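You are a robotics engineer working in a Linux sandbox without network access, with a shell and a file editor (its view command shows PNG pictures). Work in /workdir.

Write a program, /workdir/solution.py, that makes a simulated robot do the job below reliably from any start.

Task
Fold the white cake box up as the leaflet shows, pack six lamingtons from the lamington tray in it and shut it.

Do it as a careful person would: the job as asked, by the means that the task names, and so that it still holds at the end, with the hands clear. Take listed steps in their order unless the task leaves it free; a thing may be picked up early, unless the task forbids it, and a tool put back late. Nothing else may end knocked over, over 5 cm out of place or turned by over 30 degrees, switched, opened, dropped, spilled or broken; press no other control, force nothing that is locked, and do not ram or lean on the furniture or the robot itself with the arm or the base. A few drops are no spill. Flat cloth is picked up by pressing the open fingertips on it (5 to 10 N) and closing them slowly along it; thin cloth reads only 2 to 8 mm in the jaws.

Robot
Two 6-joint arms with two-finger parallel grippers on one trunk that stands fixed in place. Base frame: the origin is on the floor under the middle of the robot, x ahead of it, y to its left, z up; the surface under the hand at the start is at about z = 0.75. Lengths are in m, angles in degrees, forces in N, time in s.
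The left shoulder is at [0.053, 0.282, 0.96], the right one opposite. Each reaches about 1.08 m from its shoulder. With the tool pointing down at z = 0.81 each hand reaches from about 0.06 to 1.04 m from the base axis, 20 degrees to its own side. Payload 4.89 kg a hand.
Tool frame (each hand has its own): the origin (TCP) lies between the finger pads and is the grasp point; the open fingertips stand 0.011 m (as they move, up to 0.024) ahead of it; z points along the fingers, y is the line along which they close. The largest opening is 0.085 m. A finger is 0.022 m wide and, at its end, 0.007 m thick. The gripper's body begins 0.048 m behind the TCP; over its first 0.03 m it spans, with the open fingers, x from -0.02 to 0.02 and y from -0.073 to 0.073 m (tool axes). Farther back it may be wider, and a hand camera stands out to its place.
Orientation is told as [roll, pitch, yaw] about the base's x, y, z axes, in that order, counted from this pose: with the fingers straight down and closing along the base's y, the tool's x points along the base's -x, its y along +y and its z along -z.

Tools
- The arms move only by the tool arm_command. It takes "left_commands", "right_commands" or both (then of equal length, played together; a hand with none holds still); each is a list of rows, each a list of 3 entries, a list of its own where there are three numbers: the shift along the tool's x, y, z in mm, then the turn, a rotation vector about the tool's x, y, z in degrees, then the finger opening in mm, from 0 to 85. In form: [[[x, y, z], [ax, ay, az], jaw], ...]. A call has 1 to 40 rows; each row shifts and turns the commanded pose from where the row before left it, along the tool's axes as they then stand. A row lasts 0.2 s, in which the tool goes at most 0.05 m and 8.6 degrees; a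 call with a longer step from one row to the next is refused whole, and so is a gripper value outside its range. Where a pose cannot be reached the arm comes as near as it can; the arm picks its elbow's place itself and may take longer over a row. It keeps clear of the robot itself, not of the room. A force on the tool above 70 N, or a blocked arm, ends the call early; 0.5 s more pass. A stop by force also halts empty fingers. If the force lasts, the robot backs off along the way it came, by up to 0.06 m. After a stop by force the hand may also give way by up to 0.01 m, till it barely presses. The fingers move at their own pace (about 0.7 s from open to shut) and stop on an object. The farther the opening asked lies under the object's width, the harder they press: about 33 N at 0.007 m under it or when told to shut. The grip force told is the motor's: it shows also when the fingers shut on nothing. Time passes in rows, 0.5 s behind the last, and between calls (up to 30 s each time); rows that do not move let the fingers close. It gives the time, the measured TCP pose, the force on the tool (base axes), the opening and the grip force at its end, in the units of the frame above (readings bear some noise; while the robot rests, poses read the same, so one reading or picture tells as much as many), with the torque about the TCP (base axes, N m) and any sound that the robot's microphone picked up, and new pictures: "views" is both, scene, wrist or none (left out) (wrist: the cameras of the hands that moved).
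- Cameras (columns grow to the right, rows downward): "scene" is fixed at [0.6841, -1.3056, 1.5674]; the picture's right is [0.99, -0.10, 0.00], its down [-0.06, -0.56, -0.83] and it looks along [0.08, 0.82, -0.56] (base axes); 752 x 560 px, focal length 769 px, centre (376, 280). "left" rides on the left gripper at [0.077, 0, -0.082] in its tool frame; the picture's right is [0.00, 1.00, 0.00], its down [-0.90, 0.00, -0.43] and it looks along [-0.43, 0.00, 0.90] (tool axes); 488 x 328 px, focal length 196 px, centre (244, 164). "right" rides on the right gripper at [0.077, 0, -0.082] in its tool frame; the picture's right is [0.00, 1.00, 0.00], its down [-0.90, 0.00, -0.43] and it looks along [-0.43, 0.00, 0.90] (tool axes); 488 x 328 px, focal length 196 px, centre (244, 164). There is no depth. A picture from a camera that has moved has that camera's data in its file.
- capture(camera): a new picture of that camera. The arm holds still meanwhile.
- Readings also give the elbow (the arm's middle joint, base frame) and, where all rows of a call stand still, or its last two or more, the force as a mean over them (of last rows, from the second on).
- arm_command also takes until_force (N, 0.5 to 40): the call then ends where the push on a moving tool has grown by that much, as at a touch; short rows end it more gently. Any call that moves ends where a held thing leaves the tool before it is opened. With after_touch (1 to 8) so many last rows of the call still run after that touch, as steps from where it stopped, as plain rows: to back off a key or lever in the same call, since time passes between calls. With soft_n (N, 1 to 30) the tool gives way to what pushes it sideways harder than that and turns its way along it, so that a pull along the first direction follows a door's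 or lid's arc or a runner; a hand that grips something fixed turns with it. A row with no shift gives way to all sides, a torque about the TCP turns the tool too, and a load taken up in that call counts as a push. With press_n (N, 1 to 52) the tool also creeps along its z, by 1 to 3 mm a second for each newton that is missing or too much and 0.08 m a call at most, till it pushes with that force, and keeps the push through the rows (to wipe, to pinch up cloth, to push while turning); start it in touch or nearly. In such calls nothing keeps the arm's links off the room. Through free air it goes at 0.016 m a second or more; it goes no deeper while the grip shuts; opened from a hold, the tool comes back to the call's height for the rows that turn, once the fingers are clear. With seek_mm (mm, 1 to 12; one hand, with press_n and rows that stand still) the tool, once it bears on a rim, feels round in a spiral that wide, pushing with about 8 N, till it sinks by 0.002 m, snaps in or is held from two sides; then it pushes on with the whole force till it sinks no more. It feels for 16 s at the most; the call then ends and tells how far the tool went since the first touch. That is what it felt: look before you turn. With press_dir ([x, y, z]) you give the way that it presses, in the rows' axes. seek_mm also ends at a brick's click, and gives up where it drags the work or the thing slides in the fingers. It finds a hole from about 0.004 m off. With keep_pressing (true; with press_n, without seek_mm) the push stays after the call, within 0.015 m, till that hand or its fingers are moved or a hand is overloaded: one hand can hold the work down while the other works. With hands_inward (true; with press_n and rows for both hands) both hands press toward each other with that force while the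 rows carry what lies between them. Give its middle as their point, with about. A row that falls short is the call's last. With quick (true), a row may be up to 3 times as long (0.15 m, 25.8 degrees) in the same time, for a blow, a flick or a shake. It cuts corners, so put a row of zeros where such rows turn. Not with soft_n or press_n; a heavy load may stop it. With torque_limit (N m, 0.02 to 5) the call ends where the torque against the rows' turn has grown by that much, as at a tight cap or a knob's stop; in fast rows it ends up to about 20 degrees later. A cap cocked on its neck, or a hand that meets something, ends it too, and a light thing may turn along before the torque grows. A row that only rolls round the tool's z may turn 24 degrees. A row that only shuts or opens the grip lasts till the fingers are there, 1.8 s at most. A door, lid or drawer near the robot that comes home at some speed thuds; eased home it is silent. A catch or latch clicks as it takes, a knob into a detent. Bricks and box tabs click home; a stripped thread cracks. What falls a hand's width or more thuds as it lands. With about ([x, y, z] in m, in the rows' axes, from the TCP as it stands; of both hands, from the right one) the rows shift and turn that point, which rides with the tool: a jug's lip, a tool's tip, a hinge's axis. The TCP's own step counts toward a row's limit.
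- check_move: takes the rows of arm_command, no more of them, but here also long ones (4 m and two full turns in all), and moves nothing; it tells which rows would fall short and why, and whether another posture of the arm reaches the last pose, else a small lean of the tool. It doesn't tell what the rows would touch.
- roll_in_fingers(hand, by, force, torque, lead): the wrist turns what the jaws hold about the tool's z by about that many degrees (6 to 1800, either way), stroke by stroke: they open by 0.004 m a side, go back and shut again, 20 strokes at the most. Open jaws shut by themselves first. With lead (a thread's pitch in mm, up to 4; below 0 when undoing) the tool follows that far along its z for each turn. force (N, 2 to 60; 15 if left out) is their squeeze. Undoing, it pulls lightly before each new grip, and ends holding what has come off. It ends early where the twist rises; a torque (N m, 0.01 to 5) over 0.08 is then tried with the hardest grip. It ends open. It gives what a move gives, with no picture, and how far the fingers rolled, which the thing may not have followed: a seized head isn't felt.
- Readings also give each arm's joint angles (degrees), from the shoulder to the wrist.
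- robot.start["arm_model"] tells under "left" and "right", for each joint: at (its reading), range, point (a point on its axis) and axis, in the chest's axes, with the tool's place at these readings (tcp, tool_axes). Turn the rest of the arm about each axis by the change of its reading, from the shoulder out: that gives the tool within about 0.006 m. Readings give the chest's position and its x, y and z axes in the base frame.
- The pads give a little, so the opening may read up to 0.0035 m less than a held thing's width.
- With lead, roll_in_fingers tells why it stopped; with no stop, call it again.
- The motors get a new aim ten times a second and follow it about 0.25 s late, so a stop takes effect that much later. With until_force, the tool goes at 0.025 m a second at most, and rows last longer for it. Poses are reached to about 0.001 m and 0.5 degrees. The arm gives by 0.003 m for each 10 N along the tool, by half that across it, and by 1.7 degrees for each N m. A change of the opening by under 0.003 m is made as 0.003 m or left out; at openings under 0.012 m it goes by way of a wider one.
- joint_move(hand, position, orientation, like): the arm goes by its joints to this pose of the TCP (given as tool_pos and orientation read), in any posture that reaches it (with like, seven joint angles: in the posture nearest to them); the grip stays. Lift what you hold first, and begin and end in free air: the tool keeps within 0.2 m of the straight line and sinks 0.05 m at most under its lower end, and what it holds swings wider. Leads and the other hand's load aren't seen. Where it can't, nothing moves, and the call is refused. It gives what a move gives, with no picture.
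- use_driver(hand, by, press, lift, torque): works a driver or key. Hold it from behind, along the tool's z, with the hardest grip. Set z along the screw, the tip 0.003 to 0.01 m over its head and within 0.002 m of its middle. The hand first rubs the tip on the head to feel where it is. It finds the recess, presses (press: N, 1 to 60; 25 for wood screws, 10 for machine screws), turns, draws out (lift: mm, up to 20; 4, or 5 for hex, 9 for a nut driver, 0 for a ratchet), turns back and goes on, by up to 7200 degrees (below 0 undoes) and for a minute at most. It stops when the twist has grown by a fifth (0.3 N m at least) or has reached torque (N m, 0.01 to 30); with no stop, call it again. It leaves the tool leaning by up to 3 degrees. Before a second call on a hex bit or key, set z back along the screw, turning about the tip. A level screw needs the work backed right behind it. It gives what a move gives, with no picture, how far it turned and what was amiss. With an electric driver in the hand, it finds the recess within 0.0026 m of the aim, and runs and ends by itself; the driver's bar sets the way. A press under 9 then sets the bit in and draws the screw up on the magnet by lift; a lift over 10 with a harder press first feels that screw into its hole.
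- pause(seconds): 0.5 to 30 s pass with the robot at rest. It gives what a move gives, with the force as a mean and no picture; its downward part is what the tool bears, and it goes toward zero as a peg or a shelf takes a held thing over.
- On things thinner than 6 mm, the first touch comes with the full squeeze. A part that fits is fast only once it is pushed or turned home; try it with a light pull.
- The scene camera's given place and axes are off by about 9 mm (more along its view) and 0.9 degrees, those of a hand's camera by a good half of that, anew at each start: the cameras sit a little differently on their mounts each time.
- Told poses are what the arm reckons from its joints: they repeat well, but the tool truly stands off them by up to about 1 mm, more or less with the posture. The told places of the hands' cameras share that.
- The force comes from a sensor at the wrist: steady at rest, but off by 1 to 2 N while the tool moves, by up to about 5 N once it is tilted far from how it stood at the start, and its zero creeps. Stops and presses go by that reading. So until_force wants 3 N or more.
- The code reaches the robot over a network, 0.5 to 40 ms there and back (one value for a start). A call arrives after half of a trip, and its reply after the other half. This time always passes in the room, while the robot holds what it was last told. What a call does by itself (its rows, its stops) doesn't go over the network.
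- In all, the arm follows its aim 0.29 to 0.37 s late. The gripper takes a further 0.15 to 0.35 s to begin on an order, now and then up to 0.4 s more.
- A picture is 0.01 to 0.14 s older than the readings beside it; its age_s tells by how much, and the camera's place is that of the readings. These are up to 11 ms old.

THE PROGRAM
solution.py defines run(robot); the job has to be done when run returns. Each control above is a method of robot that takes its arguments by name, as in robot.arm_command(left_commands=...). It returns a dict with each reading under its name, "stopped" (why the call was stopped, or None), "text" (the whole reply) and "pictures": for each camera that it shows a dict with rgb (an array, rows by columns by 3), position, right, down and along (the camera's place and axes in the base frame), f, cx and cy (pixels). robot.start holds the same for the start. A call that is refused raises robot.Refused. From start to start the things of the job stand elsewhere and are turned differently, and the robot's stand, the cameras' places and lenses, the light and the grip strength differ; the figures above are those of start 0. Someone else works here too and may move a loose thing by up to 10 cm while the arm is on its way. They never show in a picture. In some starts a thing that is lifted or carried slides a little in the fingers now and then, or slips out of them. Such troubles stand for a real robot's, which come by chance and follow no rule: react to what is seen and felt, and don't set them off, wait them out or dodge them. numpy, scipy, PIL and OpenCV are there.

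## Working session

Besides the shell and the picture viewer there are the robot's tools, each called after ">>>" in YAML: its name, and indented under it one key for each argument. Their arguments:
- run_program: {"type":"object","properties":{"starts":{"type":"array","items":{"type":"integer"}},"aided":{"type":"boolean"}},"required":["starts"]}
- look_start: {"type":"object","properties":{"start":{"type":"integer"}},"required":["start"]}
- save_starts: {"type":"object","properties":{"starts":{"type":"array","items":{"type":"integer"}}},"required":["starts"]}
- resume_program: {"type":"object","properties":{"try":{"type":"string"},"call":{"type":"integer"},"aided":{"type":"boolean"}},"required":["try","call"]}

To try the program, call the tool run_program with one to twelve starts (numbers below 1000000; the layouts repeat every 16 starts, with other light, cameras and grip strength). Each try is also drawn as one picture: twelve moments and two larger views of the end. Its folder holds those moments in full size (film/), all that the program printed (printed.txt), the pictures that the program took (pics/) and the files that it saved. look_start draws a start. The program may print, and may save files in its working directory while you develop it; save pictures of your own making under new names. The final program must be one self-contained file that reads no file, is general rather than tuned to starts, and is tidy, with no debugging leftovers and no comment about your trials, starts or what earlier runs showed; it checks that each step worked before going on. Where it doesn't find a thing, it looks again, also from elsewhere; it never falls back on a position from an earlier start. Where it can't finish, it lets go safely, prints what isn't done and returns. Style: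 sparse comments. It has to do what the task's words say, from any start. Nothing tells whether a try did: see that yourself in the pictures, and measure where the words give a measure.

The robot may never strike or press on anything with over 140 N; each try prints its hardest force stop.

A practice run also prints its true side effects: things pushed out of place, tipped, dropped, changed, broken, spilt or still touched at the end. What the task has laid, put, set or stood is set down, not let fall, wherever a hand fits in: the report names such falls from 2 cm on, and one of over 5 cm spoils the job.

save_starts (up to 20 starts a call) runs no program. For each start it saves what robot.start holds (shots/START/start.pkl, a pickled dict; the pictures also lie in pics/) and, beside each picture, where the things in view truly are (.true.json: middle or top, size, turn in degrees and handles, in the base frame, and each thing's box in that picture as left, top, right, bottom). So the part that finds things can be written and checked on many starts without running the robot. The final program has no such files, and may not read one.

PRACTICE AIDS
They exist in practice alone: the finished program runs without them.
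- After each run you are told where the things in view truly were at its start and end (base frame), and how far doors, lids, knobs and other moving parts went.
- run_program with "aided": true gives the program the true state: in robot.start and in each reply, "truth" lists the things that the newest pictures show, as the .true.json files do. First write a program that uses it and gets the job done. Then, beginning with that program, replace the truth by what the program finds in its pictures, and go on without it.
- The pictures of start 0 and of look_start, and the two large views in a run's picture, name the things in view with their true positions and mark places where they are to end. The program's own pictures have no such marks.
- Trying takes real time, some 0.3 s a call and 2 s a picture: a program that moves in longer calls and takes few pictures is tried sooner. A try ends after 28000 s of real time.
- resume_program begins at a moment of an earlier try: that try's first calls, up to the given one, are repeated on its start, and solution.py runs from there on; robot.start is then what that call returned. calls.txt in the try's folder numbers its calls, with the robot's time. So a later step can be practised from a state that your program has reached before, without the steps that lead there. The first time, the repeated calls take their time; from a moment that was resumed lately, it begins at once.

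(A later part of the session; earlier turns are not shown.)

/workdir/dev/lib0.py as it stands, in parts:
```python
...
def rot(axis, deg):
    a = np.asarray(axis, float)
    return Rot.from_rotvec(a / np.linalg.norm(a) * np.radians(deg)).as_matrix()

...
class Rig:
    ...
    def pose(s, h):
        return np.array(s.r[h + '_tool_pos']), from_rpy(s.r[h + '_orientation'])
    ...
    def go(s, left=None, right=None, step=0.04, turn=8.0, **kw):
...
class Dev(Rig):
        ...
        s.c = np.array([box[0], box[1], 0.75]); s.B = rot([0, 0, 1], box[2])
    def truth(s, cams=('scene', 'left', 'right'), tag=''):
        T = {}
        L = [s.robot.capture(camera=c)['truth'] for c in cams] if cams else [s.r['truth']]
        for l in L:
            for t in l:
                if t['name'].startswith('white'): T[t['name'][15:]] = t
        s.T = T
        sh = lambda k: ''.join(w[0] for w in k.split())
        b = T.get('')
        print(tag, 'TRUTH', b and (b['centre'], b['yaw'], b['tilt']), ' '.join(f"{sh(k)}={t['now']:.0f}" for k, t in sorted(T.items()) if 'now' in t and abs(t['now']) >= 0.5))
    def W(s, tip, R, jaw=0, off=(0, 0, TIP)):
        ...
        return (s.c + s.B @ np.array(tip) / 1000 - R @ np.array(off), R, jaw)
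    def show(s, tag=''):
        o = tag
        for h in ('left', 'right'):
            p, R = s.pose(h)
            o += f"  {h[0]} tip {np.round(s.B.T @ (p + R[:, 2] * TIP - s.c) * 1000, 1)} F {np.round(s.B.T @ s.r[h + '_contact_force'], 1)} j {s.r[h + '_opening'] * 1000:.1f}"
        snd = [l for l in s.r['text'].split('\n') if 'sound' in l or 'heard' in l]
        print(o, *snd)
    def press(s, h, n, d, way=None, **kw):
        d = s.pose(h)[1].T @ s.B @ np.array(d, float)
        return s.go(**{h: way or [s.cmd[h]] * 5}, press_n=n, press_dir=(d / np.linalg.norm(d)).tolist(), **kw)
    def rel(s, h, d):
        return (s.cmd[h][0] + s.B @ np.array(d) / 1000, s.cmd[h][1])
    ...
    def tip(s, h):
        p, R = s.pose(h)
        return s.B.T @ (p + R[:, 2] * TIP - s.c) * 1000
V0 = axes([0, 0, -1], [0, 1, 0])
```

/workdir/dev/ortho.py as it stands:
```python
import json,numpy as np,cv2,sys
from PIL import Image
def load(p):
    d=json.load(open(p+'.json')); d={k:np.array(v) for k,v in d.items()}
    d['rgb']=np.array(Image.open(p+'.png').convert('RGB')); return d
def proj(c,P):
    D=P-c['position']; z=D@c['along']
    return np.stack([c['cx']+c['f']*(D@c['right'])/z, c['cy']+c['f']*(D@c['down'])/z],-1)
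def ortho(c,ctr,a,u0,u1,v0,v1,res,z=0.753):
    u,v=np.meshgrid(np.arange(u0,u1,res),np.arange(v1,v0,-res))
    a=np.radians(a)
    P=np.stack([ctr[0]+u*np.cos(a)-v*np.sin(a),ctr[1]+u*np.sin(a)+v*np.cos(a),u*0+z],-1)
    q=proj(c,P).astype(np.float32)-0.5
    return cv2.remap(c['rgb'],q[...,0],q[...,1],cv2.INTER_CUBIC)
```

>>> run_program:
  starts: [11]
  aided: true

```text
start 11: the program ran to its end; ended at 104 s after 73 calls; force stops 0; side effects: cake box is still touched; cake box lid is still touched; picture: runs/009_start11/film.png
truly, at the start (base frame, m): white cake box middle [0.712, -0.152, 0.751], turned -173.0 degrees; lamington middle [0.648, 0.213, 0.769], turned -121.0 degrees; white cake box inside top [0.712, -0.154, 0.753], turned -173.0 degrees; lamington middle [0.681, 0.281, 0.769], turned -113.0 degrees; lamington middle [0.818, 0.215, 0.769], turned -110.0 degrees; lamington middle [0.749, 0.248, 0.769], turned -118.0 degrees; lamington middle [0.785, 0.147, 0.769], turned -119.0 degrees; lamington middle [0.716, 0.18, 0.769], turned -112.0 degrees; white cake box right side middle [0.588, -0.167, 0.751], turned to 0.0 degrees (shut 90.0, open 0.0); white cake box right back ear middle [0.6, -0.266, 0.751], turned to 0.0 degrees (shut 90.0, open 0.0); white cake box right front ear middle [0.577, -0.067, 0.751], turned to -0.0 degrees (shut 90.0, open 0.0); white cake box back wall middle [0.723, -0.253, 0.751], turned to -0.0 degrees (shut 90.0, open 0.0); white cake box front wall middle [0.7, -0.051, 0.751], turned to -0.0 degrees (shut 90.0, open 0.0); white cake box right lid wing middle [0.623, -0.365, 0.751], turned to 0.0 degrees (shut 90.0, open 0.0); white cake box wall top middle [0.697, -0.021, 0.751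], turned to -0.0 degrees (shut 90.0, open 0.0); white cake box inner wall middle [0.693, 0.01, 0.751], turned to -0.0 degrees (shut 90.0, open 0.0)
truly, at the end (base frame, m): white cake box middle [0.712, -0.146, 0.751], turned -173.0 degrees; lamington middle [0.648, 0.213, 0.769], turned -121.0 degrees; white cake box inside top [0.713, -0.148, 0.753], turned -173.0 degrees; lamington middle [0.818, 0.215, 0.769], turned -110.0 degrees; lamington middle [0.749, 0.248, 0.769], turned -118.0 degrees; lamington middle [0.785, 0.147, 0.769], turned -119.0 degrees; lamington middle [0.716, 0.18, 0.769], turned -112.0 degrees; white cake box front wall middle [0.701, -0.045, 0.751], turned to 0.0 degrees (shut 90.0, open 0.0); white cake box back wall middle [0.724, -0.247, 0.751], turned to -0.0 degrees (shut 90.0, open 0.0); white cake box lid middle [0.735, -0.343, 0.751], turned to 0.0 degrees (shut 90.0, open 0.0); white cake box wall top middle [0.697, -0.014, 0.751], turned to -0.0 degrees (shut 90.0, open 0.0); white cake box inner wall middle [0.694, 0.016, 0.752], turned to -0.0 degrees (shut 90.0, open 0.0); white cake box left lid wing middle [0.847, -0.334, 0.752], turned to 0.0 degrees (shut 90.0, open 0.0); white cake box right lid wing middle [0.623, -0.359, 0.752], turned to 0.0 degrees (shut 90.0, open 0.0); white cake box left front ear middle [0.824, -0.033, 0.752], turned to 0.0 degrees (shut 90.0, open 0.0); white cake box left back ear middle [0.847, -0.231, 0.752], turned to 0.0 degrees (shut 90.0, open 0.0)
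truly, parts that move: white cake box right side turns from 90 (shut) to 0 (open) degrees: 0 at the start, 0 to 0 on the way, 0 at the end; white cake box right back ear turns from 90 (shut) to 0 (open) degrees: 0 at the start, 0 to 0 on the way, 0 at the end; white cake box right front ear turns from 90 (shut) to 0 (open) degrees: -0 at the start, -0 to -0 on the way, 0 at the end; white cake box back wall turns from 90 (shut) to 0 (open) degrees: -0 at the start, -0 to -0 on the way, -0 at the end; white cake box front wall turns from 90 (shut) to 0 (open) degrees: -0 at the start, -0 to -0 on the way, 0 at the end; white cake box right lid wing turns from 90 (shut) to 0 (open) degrees: 0 at the start, 0 to 0 on the way, 0 at the end; white cake box wall top turns from 90 (shut) to 0 (open) degrees: -0 at the start, -0 to -0 on the way, -0 at the end; white cake box inner wall turns from 90 (shut) to 0 (open) degrees: -0 at the start, -0 to -0 on the way, -0 at the end
 TRUTH ([0.712, -0.152, 0.751], -173.0, 0) 
[(0, array([-0.1,  1. ,  0. ])), (-5, array([0.4, 0.7, 0. ])), (-10, array([0.8, 0.9, 0. ])), (-20, array([1.4, 0.2, 0. ])), (-30, array([2.3, 0.5, 0. ])), (-40, array([ 3.2, -0.5,  0. ])), (-50, array([ 4.4, -0.6,  0. ])), (-10, array([2.1, 1.1, 0. ])), (-20, array([4. , 1.2, 0. ])), (-30, array([5.5, 1.4, 0. ])), (-45, array([8.1, 0.8, 0. ]))]
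[(10, array([ 0.6,  0.7, 10. ])), (20, array([ 0.4,  1.3, 20. ])), (30, array([-0.4,  0.5, 30. ])), (40, array([-1.5,  1.3, 40. ])), (50, array([-2.8,  0.4, 50.1])), (60, array([-4.8,  1.1, 60.1])), (70, array([-7.4,  1.2, 69.9])), (85, array([-12.8,   1.6,  85.2]))]
card  l tip [60.  -0.6 10.1] F [-0.4  0.5  0.9] j 0.0  r tip [-130.3    0.2    2.9] F [ 0.9 -0.3  2. ] j 0.0
p  l tip [60.  -0.4 10.3] F [-0.4  0.2  1.1] j 0.0  r tip [-130.3    0.2    2.8] F [0.4 2.  9.9] j 0.0
free drag  l tip [59.9 -0.4 10.2] F [-0.6  0.6  1.3] j 0.0  r tip [-127.2   -0.9    3. ] F [-3.3  0.4  9.2] j 0.0
free drag  l tip [60.  -0.5 10.2] F [-0.4  0.3  0.9] j 0.0  r tip [-122.8   -0.9    2.7] F [-3.7  0.8  8.5] j 0.0
held drag  l tip [60.  -0.4  3.1] F [ 4.   8.5 30.6] j 0.0  r tip [-125.3   -0.6    2.6] F [ 6.7 -0.9 10.9] j 0.0
held drag  l tip [60.  -0.4  3.1] F [ 4.   8.4 30.6] j 0.0  r tip [-133.9    0.     2.7] F [ 5.8 -0.8  9.2] j 0.0
held drag  l tip [59.9 -0.4  3.1] F [ 3.6  8.  30.4] j 0.0  r tip [-141.9   -0.2    2.6] F [ 6.7  1.6 10.8] j 0.0
 TRUTH ([0.712, -0.146, 0.751], -173.0, 0)
```

```bash
cd /workdir; cat > dev/e2.py <<'EOF'
def run(robot):
    g = Dev(robot)
    W = g.W
    RL = rot([0, 1, 0], 30) @ V0
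    g.go(right=[W([-10, -170, 100], V0)], left=[W([10, 30, 200], RL)])
    g.go(right=[W([-10, -170, 6], V0)], left=[W([10, 30, 10], RL)])
    g.go(left=[W([10, 30, -5], RL)], until_force=4)
    g.press('left', 30, [0, 0, -1], keep_pressing=True)
    g.go(right=[W([-10, -170, 0.5], V0)]); g.show('down')
    g.go(right=[W([-10, -150, 0.5], V0)], until_force=4, step=0.001); g.show('edge')
    v = g.tip('right')[1]; z = 0
    P = 5.0
    g.go(right=[W([-10, v + P, z], V0)], step=0.001); g.show('load')
    last = 0
    for th in (5, 10, 15, 20, 25, 30, 35, 40, 50, 60):
        ts = np.radians(np.arange(last + 2.5, th + 0.1, 2.5)); last = th
        g.go(right=[W([-10, v + 55 - (55 - P) * np.cos(t), z + (55 - P) * np.sin(t)], V0) for t in ts]); g.show(str(th), 'r')
        g.truth(cams=('right',), short=True)
    g.go(right=[g.rel('right', [0, -25, 0])], step=0.003); g.show('off')
    g.truth()
    robot.pause(seconds=10)
    g.truth()
EOF
python3 - <<'EOF'
s=open('dev/lib0.py').read()
s=s.replace("def truth(s, cams=('scene', 'left', 'right'), tag=''):","def truth(s, cams=('scene', 'left', 'right'), tag='', short=False):")
s=s.replace("print(tag, 'TRUTH', b and (b['centre'], b['yaw'], b['tilt']),","print(tag, 'T', '' if short else b and (b['centre'], b['yaw'], b['tilt']),").replace("{t['now']:.0f}","{t['now']:.1f}")
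s=s.replace("""    def show(s, tag=''):
        o = tag
        for h in ('left', 'right'):
""","""    def show(s, tag='', hands='lr'):
        o = tag
        for h in ('left', 'right'):
            if h[0] not in hands: continue
""")
s=s.replace("print(o, *snd)","print(o, *snd, end='\\n' if len(hands) > 1 else ' ')")
open('dev/lib0.py','w').write(s)
EOF
cat dev/lib0.py dev/e2.py > solution.py
```

```text
(no output)
```

>>> run_program:
  starts: [11]
  aided: true

```text
start 11: the program ran to its end; ended at 38 s after 35 calls; force stops 0; side effects: cake box is still touched; picture: runs/010_start11/film.png
truly, at the start (base frame, m): white cake box middle [0.712, -0.152, 0.751], turned -173.0 degrees; lamington middle [0.648, 0.213, 0.769], turned -121.0 degrees; white cake box inside top [0.712, -0.154, 0.753], turned -173.0 degrees; lamington middle [0.681, 0.281, 0.769], turned -113.0 degrees; lamington middle [0.818, 0.215, 0.769], turned -110.0 degrees; lamington middle [0.749, 0.248, 0.769], turned -118.0 degrees; lamington middle [0.785, 0.147, 0.769], turned -119.0 degrees; lamington middle [0.716, 0.18, 0.769], turned -112.0 degrees; white cake box right side middle [0.588, -0.167, 0.751], turned to 0.0 degrees (shut 90.0, open 0.0); white cake box right back ear middle [0.6, -0.266, 0.751], turned to 0.0 degrees (shut 90.0, open 0.0); white cake box right front ear middle [0.577, -0.067, 0.751], turned to -0.0 degrees (shut 90.0, open 0.0); white cake box back wall middle [0.723, -0.253, 0.751], turned to -0.0 degrees (shut 90.0, open 0.0); white cake box front wall middle [0.7, -0.051, 0.751], turned to -0.0 degrees (shut 90.0, open 0.0); white cake box right lid wing middle [0.623, -0.365, 0.751], turned to 0.0 degrees (shut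 90.0, open 0.0); white cake box wall top middle [0.697, -0.021, 0.751], turned to -0.0 degrees (shut 90.0, open 0.0); white cake box inner wall middle [0.693, 0.01, 0.751], turned to -0.0 degrees (shut 90.0, open 0.0)
truly, at the end (base frame, m): white cake box middle [0.712, -0.153, 0.751], turned -174.0 degrees; white cake box inside top [0.712, -0.155, 0.753], turned -174.0 degrees; lamington middle [0.681, 0.281, 0.769], turned -113.0 degrees; lamington middle [0.749, 0.248, 0.769], turned -118.0 degrees; lamington middle [0.716, 0.18, 0.769], turned -112.0 degrees; white cake box left side middle [0.832, -0.139, 0.764], turned to 26.8 degrees (shut 90.0, open 0.0); white cake box front wall middle [0.7, -0.052, 0.751], turned to 0.0 degrees (shut 90.0, open 0.0); white cake box right side middle [0.588, -0.167, 0.751], turned to 0.0 degrees (shut 90.0, open 0.0); white cake box left back ear middle [0.843, -0.239, 0.764], turned to 0.0 degrees (shut 90.0, open 0.0); white cake box wall top middle [0.697, -0.021, 0.752], turned to -0.0 degrees (shut 90.0, open 0.0); white cake box right front ear middle [0.577, -0.067, 0.752], turned to 0.0 degrees (shut 90.0, open 0.0); white cake box left front ear middle [0.821, -0.04, 0.764], turned to 0.0 degrees (shut 90.0, open 0.0); white cake box back wall middle [0.723, -0.254, 0.751], turned to 0.0 degrees (shut 90.0, open 0.0); white cake box inner wall middle [0.694, 0.009, 0.752], turned to -0.0 degrees (shut 90.0, open 0.0); white cake box right back ear middle [0.6, -0.266, 0.752], turned to 0.0 degrees (shut 90.0, open 0.0); white cake box left lid wing middle [0.847, -0.341, 0.752], turned to 0.0 degrees (shut 90.0, open 0.0)
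truly, parts that move: white cake box right side turns from 90 (shut) to 0 (open) degrees: 0 at the start, 0 to 0 on the way, 0 at the end; white cake box right back ear turns from 90 (shut) to 0 (open) degrees: 0 at the start, 0 to 0 on the way, 0 at the end; white cake box right front ear turns from 90 (shut) to 0 (open) degrees: -0 at the start, -0 to -0 on the way, 0 at the end; white cake box back wall turns from 90 (shut) to 0 (open) degrees: -0 at the start, -0 to -0 on the way, 0 at the end; white cake box front wall turns from 90 (shut) to 0 (open) degrees: -0 at the start, -0 to -0 on the way, 0 at the end; white cake box right lid wing turns from 90 (shut) to 0 (open) degrees: 0 at the start, 0 to 0 on the way, 0 at the end; white cake box wall top turns from 90 (shut) to 0 (open) degrees: -0 at the start, -0 to -0 on the way, -0 at the end; white cake box inner wall turns from 90 (shut) to 0 (open) degrees: -0 at the start, -0 to -0 on the way, -0 at the end
 T ([0.712, -0.152, 0.751], -173.0, 0) 
down  l tip [10.2 29.3  3. ] F [ 3.5  6.8 29. ] j 0.0  r tip [  -9.9 -170.1    0.1] F [ 0.2 -0.1  1. ] j 0.0
edge  l tip [10.2 29.3  3. ] F [ 2.3  4.6 29.2] j 0.0  r tip [ -10.2 -162.6    0. ] F [ 0.6 -0.3  0.9] j 0.0
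load  l tip [10.2 29.3  3. ] F [ 2.2  5.2 29.7] j 0.0  r tip [ -10.5 -162.     1.3] F [  1.1 -14.4  -0.2] j 0.0
5  r tip [ -10.5 -161.8    4.9] F [ -0.6 -13.8  -0.3] j 0.0  T  ls=5.1
10  r tip [ -10.8 -161.2    9.8] F [ -0.9 -11.8  -1.5] j 0.0  T  ls=10.2
15  r tip [ -10.6 -160.4   13.8] F [ -0.5 -12.4  -1.4] j 0.0  T  ls=14.3
20  r tip [ -10.4 -159.1   18.4] F [ -0.8 -12.8   0.1] j 0.0  T  ls=19.4
25  r tip [ -10.7 -157.1   23.2] F [  0.8 -12.8   1.5] j 0.0  T  ls=24.7
30  r tip [ -10.7 -155.    27.4] F [ -1.  -11.3   1.7] j 0.0  T  ls=29.6
35  r tip [ -10.7 -152.6   31.5] F [  0.9 -11.7   3. ] j 0.0  T  ls=34.6
40  r tip [ -10.8 -150.2   35.1] F [  1.5 -11.3   3.8] j 0.0  T  ls=39.4
50  r tip [ -10.6 -143.5   42.3] F [-1.1 -9.5  4.9] j 0.0  T  ls=49.4
60  r tip [ -10.6 -136.1   47.7] F [ 0.6 -8.7  6.1] j 0.0  T  ls=59.1
off  l tip [10.  29.6  3. ] F [ 1.8  4.9 29.2] j 0.0  r tip [ -10.4 -157.7   43.7] F [ 0.1 -0.1  0.2] j 0.0
 T ([0.712, -0.153, 0.751], -174.0, 0) ls=26.8
 T ([0.712, -0.153, 0.751], -174.0, 0) ls=26.8
```

```bash
cd /workdir; cat > dev/e4.py <<'EOF'
def run(robot):
    g = Dev(robot, box=(0.712, -0.153, 96.5))
    W = g.W
    RL = rot([0, 1, 0], 30) @ V0
    g.go(left=[g.rel('left', [0, 0, 20]), W([70, 30, 20], RL), W([70, 30, 8], RL)])
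    g.go(left=[W([70, 30, -5], RL)], until_force=4)
    g.press('left', 20, [0, 0, -1], keep_pressing=True)
    def at(th, r=45):
        t = np.radians(th)
        return W([-30, -96.5 - r * np.cos(t) - 1.5 * np.sin(t) - 11, 1.5 + r * np.sin(t) - 1.5 * np.cos(t)], V0)
    g.go(right=[W([-30, -175, 43], V0), W([-30, -175, 10], V0), W([-30, -165, 12], V0), W([-30, -150, 25], V0), at(75)], step=0.01)
    for top, wait in ((90, 0), (90, 10), (120, 0), (120, 0), (120, 20), (150, 0), (165, 0)):
        g.go(right=[at(t) for t in range(75, top + 1, 5)]); g.show(str(top), 'r')
        if wait: robot.pause(seconds=wait)
        g.truth(cams=('right',), short=True)
        for a, b in ((top, top - 15), (top - 15, top - 30)):
            g.go(right=[at(t) for t in range(a, b - 1, -5)]); g.show('  ' + str(b), 'r'); g.truth(cams=('right',), short=True)
        g.go(right=[at(t) for t in range(top - 30, 74, -5)] + [W([-30, -160, 25], V0)], step=0.01)
        g.truth(cams=('right',), short=True, tag='   rest')
EOF
cat dev/lib0.py dev/e4.py > solution.py; tail -2 runs/010*/calls.txt
```

```text
34 38.2 s capture
35 38.2 s capture
```

>>> resume_program:
  try: "010_start11"
  call: 32
  aided: true

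```text
start 11: the program ran to its end; ended at 137 s after 62 calls; force stops 0; side effects: cake box is still touched; picture: runs/011_start11/film.png
truly, at the start (base frame, m): white cake box middle [0.712, -0.152, 0.751], turned -173.0 degrees; lamington middle [0.648, 0.213, 0.769], turned -121.0 degrees; white cake box inside top [0.712, -0.154, 0.753], turned -173.0 degrees; lamington middle [0.681, 0.281, 0.769], turned -113.0 degrees; lamington middle [0.818, 0.215, 0.769], turned -110.0 degrees; lamington middle [0.749, 0.248, 0.769], turned -118.0 degrees; lamington middle [0.785, 0.147, 0.769], turned -119.0 degrees; lamington middle [0.716, 0.18, 0.769], turned -112.0 degrees; white cake box right side middle [0.588, -0.167, 0.751], turned to 0.0 degrees (shut 90.0, open 0.0); white cake box right back ear middle [0.6, -0.266, 0.751], turned to 0.0 degrees (shut 90.0, open 0.0); white cake box right front ear middle [0.577, -0.067, 0.751], turned to -0.0 degrees (shut 90.0, open 0.0); white cake box back wall middle [0.723, -0.253, 0.751], turned to -0.0 degrees (shut 90.0, open 0.0); white cake box front wall middle [0.7, -0.051, 0.751], turned to -0.0 degrees (shut 90.0, open 0.0); white cake box right lid wing middle [0.623, -0.365, 0.751], turned to 0.0 degrees (shut 90.0, open 0.0); white cake box wall top middle [0.697, -0.021, 0.751], turned to -0.0 degrees (shut 90.0, open 0.0); white cake box inner wall middle [0.693, 0.01, 0.751], turned to -0.0 degrees (shut 90.0, open 0.0)
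truly, at the end (base frame, m): white cake box middle [0.711, -0.147, 0.751], turned -174.0 degrees; lamington middle [0.648, 0.213, 0.769], turned -121.0 degrees; white cake box inside top [0.711, -0.148, 0.753], turned -174.0 degrees; lamington middle [0.681, 0.281, 0.769], turned -113.0 degrees; lamington middle [0.818, 0.215, 0.769], turned -110.0 degrees; lamington middle [0.749, 0.248, 0.769], turned -118.0 degrees; lamington middle [0.785, 0.147, 0.769], turned -119.0 degrees; lamington middle [0.716, 0.18, 0.769], turned -112.0 degrees; white cake box front wall middle [0.701, -0.045, 0.752], turned to 0.0 degrees (shut 90.0, open 0.0); white cake box wall top middle [0.698, -0.015, 0.752], turned to -0.0 degrees (shut 90.0, open 0.0); white cake box left side middle [0.81, -0.137, 0.779], turned to 83.9 degrees (shut 90.0, open 0.0); white cake box left back ear middle [0.83, -0.234, 0.778], turned to -21.2 degrees (shut 90.0, open 0.0); white cake box inner wall middle [0.695, 0.016, 0.752], turned to -0.0 degrees (shut 90.0, open 0.0); white cake box right front ear middle [0.578, -0.059, 0.752], turned to 0.0 degrees (shut 90.0, open 0.0); white cake box right side middle [0.587, -0.159, 0.752], turned to 0.0 degrees (shut 90.0, open 0.0); white cake box back wall middle [0.721, -0.248, 0.752], turned to 0.0 degrees (shut 90.0, open 0.0)
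truly, parts that move: white cake box right side turns from 90 (shut) to 0 (open) degrees: 0 at the start, 0 to 0 on the way, 0 at the end; white cake box right back ear turns from 90 (shut) to 0 (open) degrees: 0 at the start, 0 to 0 on the way, 0 at the end; white cake box right front ear turns from 90 (shut) to 0 (open) degrees: -0 at the start, -0 to -0 on the way, 0 at the end; white cake box back wall turns from 90 (shut) to 0 (open) degrees: -0 at the start, -0 to -0 on the way, 0 at the end; white cake box front wall turns from 90 (shut) to 0 (open) degrees: -0 at the start, -0 to -0 on the way, 0 at the end; white cake box right lid wing turns from 90 (shut) to 0 (open) degrees: 0 at the start, 0 to 0 on the way, 0 at the end; white cake box wall top turns from 90 (shut) to 0 (open) degrees: -0 at the start, -0 to -0 on the way, -0 at the end; white cake box inner wall turns from 90 (shut) to 0 (open) degrees: -0 at the start, -0 to -0 on the way, -0 at the end
90  r tip [ -29.7 -109.4   45.9] F [ 1.1 -3.5 -0.8] j 0.0  T  ls=89.1
  75  r tip [ -29.9 -121.1   44.3] F [ 0.3 -1.6  1. ] j 0.0  T  ls=76.6
  60  r tip [ -29.8 -131.5   39.5] F [ 0.2 -0.9  1.1] j 0.0  T  ls=65.1
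   rest T  ls=43.7
90  r tip [ -29.4 -109.6   45.7] F [ 1.5 -3.  -0.3] j 0.0  T  ls=88.9
  75  r tip [ -29.9 -121.1   43.8] F [ 0.6 -1.3 -0.3] j 0.0  T  ls=76.5
  60  r tip [ -29.8 -130.6   39.9] F [ 0.9 -1.   0.4] j 0.0  T  ls=65.9
   rest T  ls=51.1
120  r tip [-28.9 -87.   42.1] F [ 0.9 -3.7 -0.1] j 0.0  T  ls=117.9
  105  r tip [-29.4 -97.1  45.9] F [ 0.5 -2.4 -0.6] j 0.0  T  ls=103.9
  90  r tip [ -29.6 -108.7   46.7] F [ 0.8 -0.7  0.1] j 0.0  T  ls=89.6
   rest T  ls=59.9
120  r tip [-29.1 -87.1  42.4] F [ 1.9 -2.2  2.2] j 0.0  T  ls=117.8
  105  r tip [-30.  -97.1  45.1] F [ 0.1 -1.9  0. ] j 0.0  T  ls=104.2
  90  r tip [ -29.5 -108.9   46. ] F [ 0.3 -1.  -0.2] j 0.0  T  ls=89.3
   rest T  ls=63.1
120  r tip [-29.5 -86.7  42.3] F [ 1.7 -2.9  2.3] j 0.0  T  ls=118.0
  105  r tip [-29.7 -97.1  45.5] F [ 0.3 -1.1 -0.3] j 0.0  T  ls=104.1
  90  r tip [ -29.4 -108.9   46.7] F [-0.1 -0.3  0.2] j 0.0  T  ls=89.3
   rest T  ls=69.5
150  r tip [-29.2 -72.   30.5] F [ 1.3 -6.9  8.2] j 0.0  T  lbe=-12.7 lfe=-12.7 ls=141.4
  135  r tip [-29.7 -77.   35.3] F [ 1.2 -0.6  1.6] j 0.0  T  lbe=-2.3 lfe=-2.4 ls=133.0
  120  r tip [-29.7 -86.6  41.7] F [ 0.5 -0.6  0.2] j 0.0  T  lbe=-2.3 lfe=-2.4 ls=118.3
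   rest T  lbe=-2.3 lfe=-2.4 ls=77.2
MISS right 0.011879158796862683 []
165  r tip [-29.5 -68.9  25.7] F [ 1.  -7.9 18.1] j 0.0  T  lbe=-32.0 lfe=-32.1 ls=148.8
  150  r tip [-29.5 -69.8  27.1] F [ 1.1 -1.7  3.9] j 0.0  T  lbe=-35.4 lfe=-35.4 ls=146.9
  135  r tip [-29.6 -76.7  34.9] F [-0.4 -1.1  0.6] j 0.0  T  lbe=-21.2 lfe=-21.2 ls=133.5
   rest T  lbe=-21.2 lfe=-21.2 ls=83.9
```

```bash
cd /workdir; python3 - <<'EOF'
s=open('dev/e4.py').read()
s=s[:s.index('    for top, wait')]+'''    for top, wait in ((128, 0), (128, 10), (128, 30), (128, 90), (128, 180)):
        g.go(right=[at(t) for t in range(78, top + 1, 5)]); g.show(str(top), 'r')
        for i in range(0, wait, 30): g.r = robot.pause(seconds=min(30, wait))
        g.show('', 'r')
        g.truth(cams=('right',), short=True)
        g.go(right=[at(t) for t in range(top, 74, -5)] + [W([-30, -160, 25], V0)], step=0.01)
        g.truth(cams=('right',), short=True, tag='   rest')
    for i in range(3):
        robot.pause(seconds=30)
        g.truth(cams=('right',), short=True, tag='   rest')
'''
open('dev/e4.py','w').write(s)
EOF
cat dev/lib0.py dev/e4.py > solution.py
```

```text
(no output)
```

>>> resume_program:
  try: "010_start11"
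  call: 32
  aided: true

```text
start 11: the program ran to its end; ended at 488 s after 41 calls; force stops 0; side effects: cake box is still touched; picture: runs/012_start11/film.png
truly, at the start (base frame, m): white cake box middle [0.712, -0.152, 0.751], turned -173.0 degrees; lamington middle [0.648, 0.213, 0.769], turned -121.0 degrees; white cake box inside top [0.712, -0.154, 0.753], turned -173.0 degrees; lamington middle [0.681, 0.281, 0.769], turned -113.0 degrees; lamington middle [0.818, 0.215, 0.769], turned -110.0 degrees; lamington middle [0.749, 0.248, 0.769], turned -118.0 degrees; lamington middle [0.785, 0.147, 0.769], turned -119.0 degrees; lamington middle [0.716, 0.18, 0.769], turned -112.0 degrees; white cake box right side middle [0.588, -0.167, 0.751], turned to 0.0 degrees (shut 90.0, open 0.0); white cake box right back ear middle [0.6, -0.266, 0.751], turned to 0.0 degrees (shut 90.0, open 0.0); white cake box right front ear middle [0.577, -0.067, 0.751], turned to -0.0 degrees (shut 90.0, open 0.0); white cake box back wall middle [0.723, -0.253, 0.751], turned to -0.0 degrees (shut 90.0, open 0.0); white cake box front wall middle [0.7, -0.051, 0.751], turned to -0.0 degrees (shut 90.0, open 0.0); white cake box right lid wing middle [0.623, -0.365, 0.751], turned to 0.0 degrees (shut 90.0, open 0.0); white cake box wall top middle [0.697, -0.021, 0.751], turned to -0.0 degrees (shut 90.0, open 0.0); white cake box inner wall middle [0.693, 0.01, 0.751], turned to -0.0 degrees (shut 90.0, open 0.0)
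truly, at the end (base frame, m): white cake box middle [0.711, -0.147, 0.751], turned -175.0 degrees; white cake box inside top [0.711, -0.148, 0.753], turned -175.0 degrees; lamington middle [0.681, 0.281, 0.769], turned -113.0 degrees; lamington middle [0.818, 0.215, 0.769], turned -110.0 degrees; lamington middle [0.749, 0.248, 0.769], turned -118.0 degrees; lamington middle [0.716, 0.18, 0.769], turned -112.0 degrees; white cake box front wall middle [0.702, -0.045, 0.751], turned to 0.0 degrees (shut 90.0, open 0.0); white cake box wall top middle [0.699, -0.015, 0.752], turned to -0.0 degrees (shut 90.0, open 0.0); white cake box left side middle [0.814, -0.137, 0.778], turned to 75.5 degrees (shut 90.0, open 0.0); white cake box left back ear middle [0.823, -0.237, 0.778], turned to 0.0 degrees (shut 90.0, open 0.0); white cake box right front ear middle [0.578, -0.059, 0.752], turned to 0.0 degrees (shut 90.0, open 0.0); white cake box right side middle [0.587, -0.158, 0.751], turned to 0.0 degrees (shut 90.0, open 0.0); white cake box left front ear middle [0.805, -0.037, 0.778], turned to 0.0 degrees (shut 90.0, open 0.0); white cake box back wall middle [0.721, -0.248, 0.752], turned to -0.0 degrees (shut 90.0, open 0.0); white cake box left lid wing middle [0.842, -0.337, 0.752], turned to -0.0 degrees (shut 90.0, open 0.0); white cake box right back ear middle [0.597, -0.258, 0.752], turned to -0.0 degrees (shut 90.0, open 0.0)
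truly, parts that move: white cake box right side turns from 90 (shut) to 0 (open) degrees: 0 at the start, 0 to 0 on the way, 0 at the end; white cake box right back ear turns from 90 (shut) to 0 (open) degrees: 0 at the start, 0 to 0 on the way, -0 at the end; white cake box right front ear turns from 90 (shut) to 0 (open) degrees: -0 at the start, -0 to -0 on the way, 0 at the end; white cake box back wall turns from 90 (shut) to 0 (open) degrees: -0 at the start, -0 to -0 on the way, -0 at the end; white cake box front wall turns from 90 (shut) to 0 (open) degrees: -0 at the start, -0 to -0 on the way, 0 at the end; white cake box right lid wing turns from 90 (shut) to 0 (open) degrees: 0 at the start, 0 to 0 on the way, 0 at the end; white cake box wall top turns from 90 (shut) to 0 (open) degrees: -0 at the start, -0 to -0 on the way, -0 at the end; white cake box inner wall turns from 90 (shut) to 0 (open) degrees: -0 at the start, -0 to -0 on the way, 0 at the end
128  r tip [-29.6 -81.7  38.4] F [ 1.1 -3.   2.5] j 0.0   r tip [-29.6 -81.7  38.4] F [ 1.1 -3.   2.5] j 0.0  T  ls=126.5
   rest T  ls=64.4
128  r tip [-29.3 -80.9  37.7] F [ 0.5 -2.6  1.7] j 0.0   r tip [-29.3 -81.1  37.8] F [ 0.9 -2.   1.7] j 0.0  T  ls=127.5
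   rest T  ls=75.2
128  r tip [-29.5 -80.5  37.8] F [ 0.4 -2.4  1.2] j 0.0   r tip [-29.6 -80.7  38. ] F [ 0.3 -2.3  1.8] j 0.0  T  ls=127.6
   rest T  ls=75.5
128  r tip [-29.5 -81.5  38.4] F [ 1.1 -1.9  1.4] j 0.0   r tip [-29.7 -81.6  38.5] F [ 0.6 -1.9  1.8] j 0.0  T  ls=126.1
   rest T  ls=75.5
128  r tip [-29.5 -81.3  38.5] F [ 1.1 -2.6  2.2] j 0.0   r tip [-29.5 -81.1  38.5] F [ 0.7 -1.8  1.9] j 0.0  T  ls=126.4
   rest T  ls=75.5
   rest T  ls=75.5
   rest T  ls=75.5
   rest T  ls=75.5
```

```bash
cd /workdir
python3 - <<'EOF'
import sys; sys.path.insert(0,'dev')
from ortho import *
ims=[]
res=0.003
for i in range(16):
    c=load(f'shots/{i}/pics/000_scene')
    im=ortho(c,[0,0],90,-0.8,0.7,-1.35,-0.4,res,z=0.75).copy()
    px=lambda x,y:(int((y+0.8)/res),int((x-0.4)/res))
    for r in (0.9,1.02):
        cv2.circle(im,px(0.06,0.42),int(r/res),(255,0,0),1); cv2.circle(im,px(0.06,-0.42),int(r/res),(0,160,0),1)
    for x in (0.6,0.8,1.0): cv2.line(im,px(x,-0.8),px(x,-0.76),(0,0,255),2)
    cv2.line(im,px(0.4,0),px(0.45,0),(0,0,255),2)
    cv2.putText(im,str(i),(5,20),0,0.7,(255,255,255),2)
    ims.append(im)
Image.fromarray(np.vstack([np.hstack(ims[k*4:k*4+4]) for k in range(4)])).save('tmp/m.png')
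EOF
```

```text
(no output)
```

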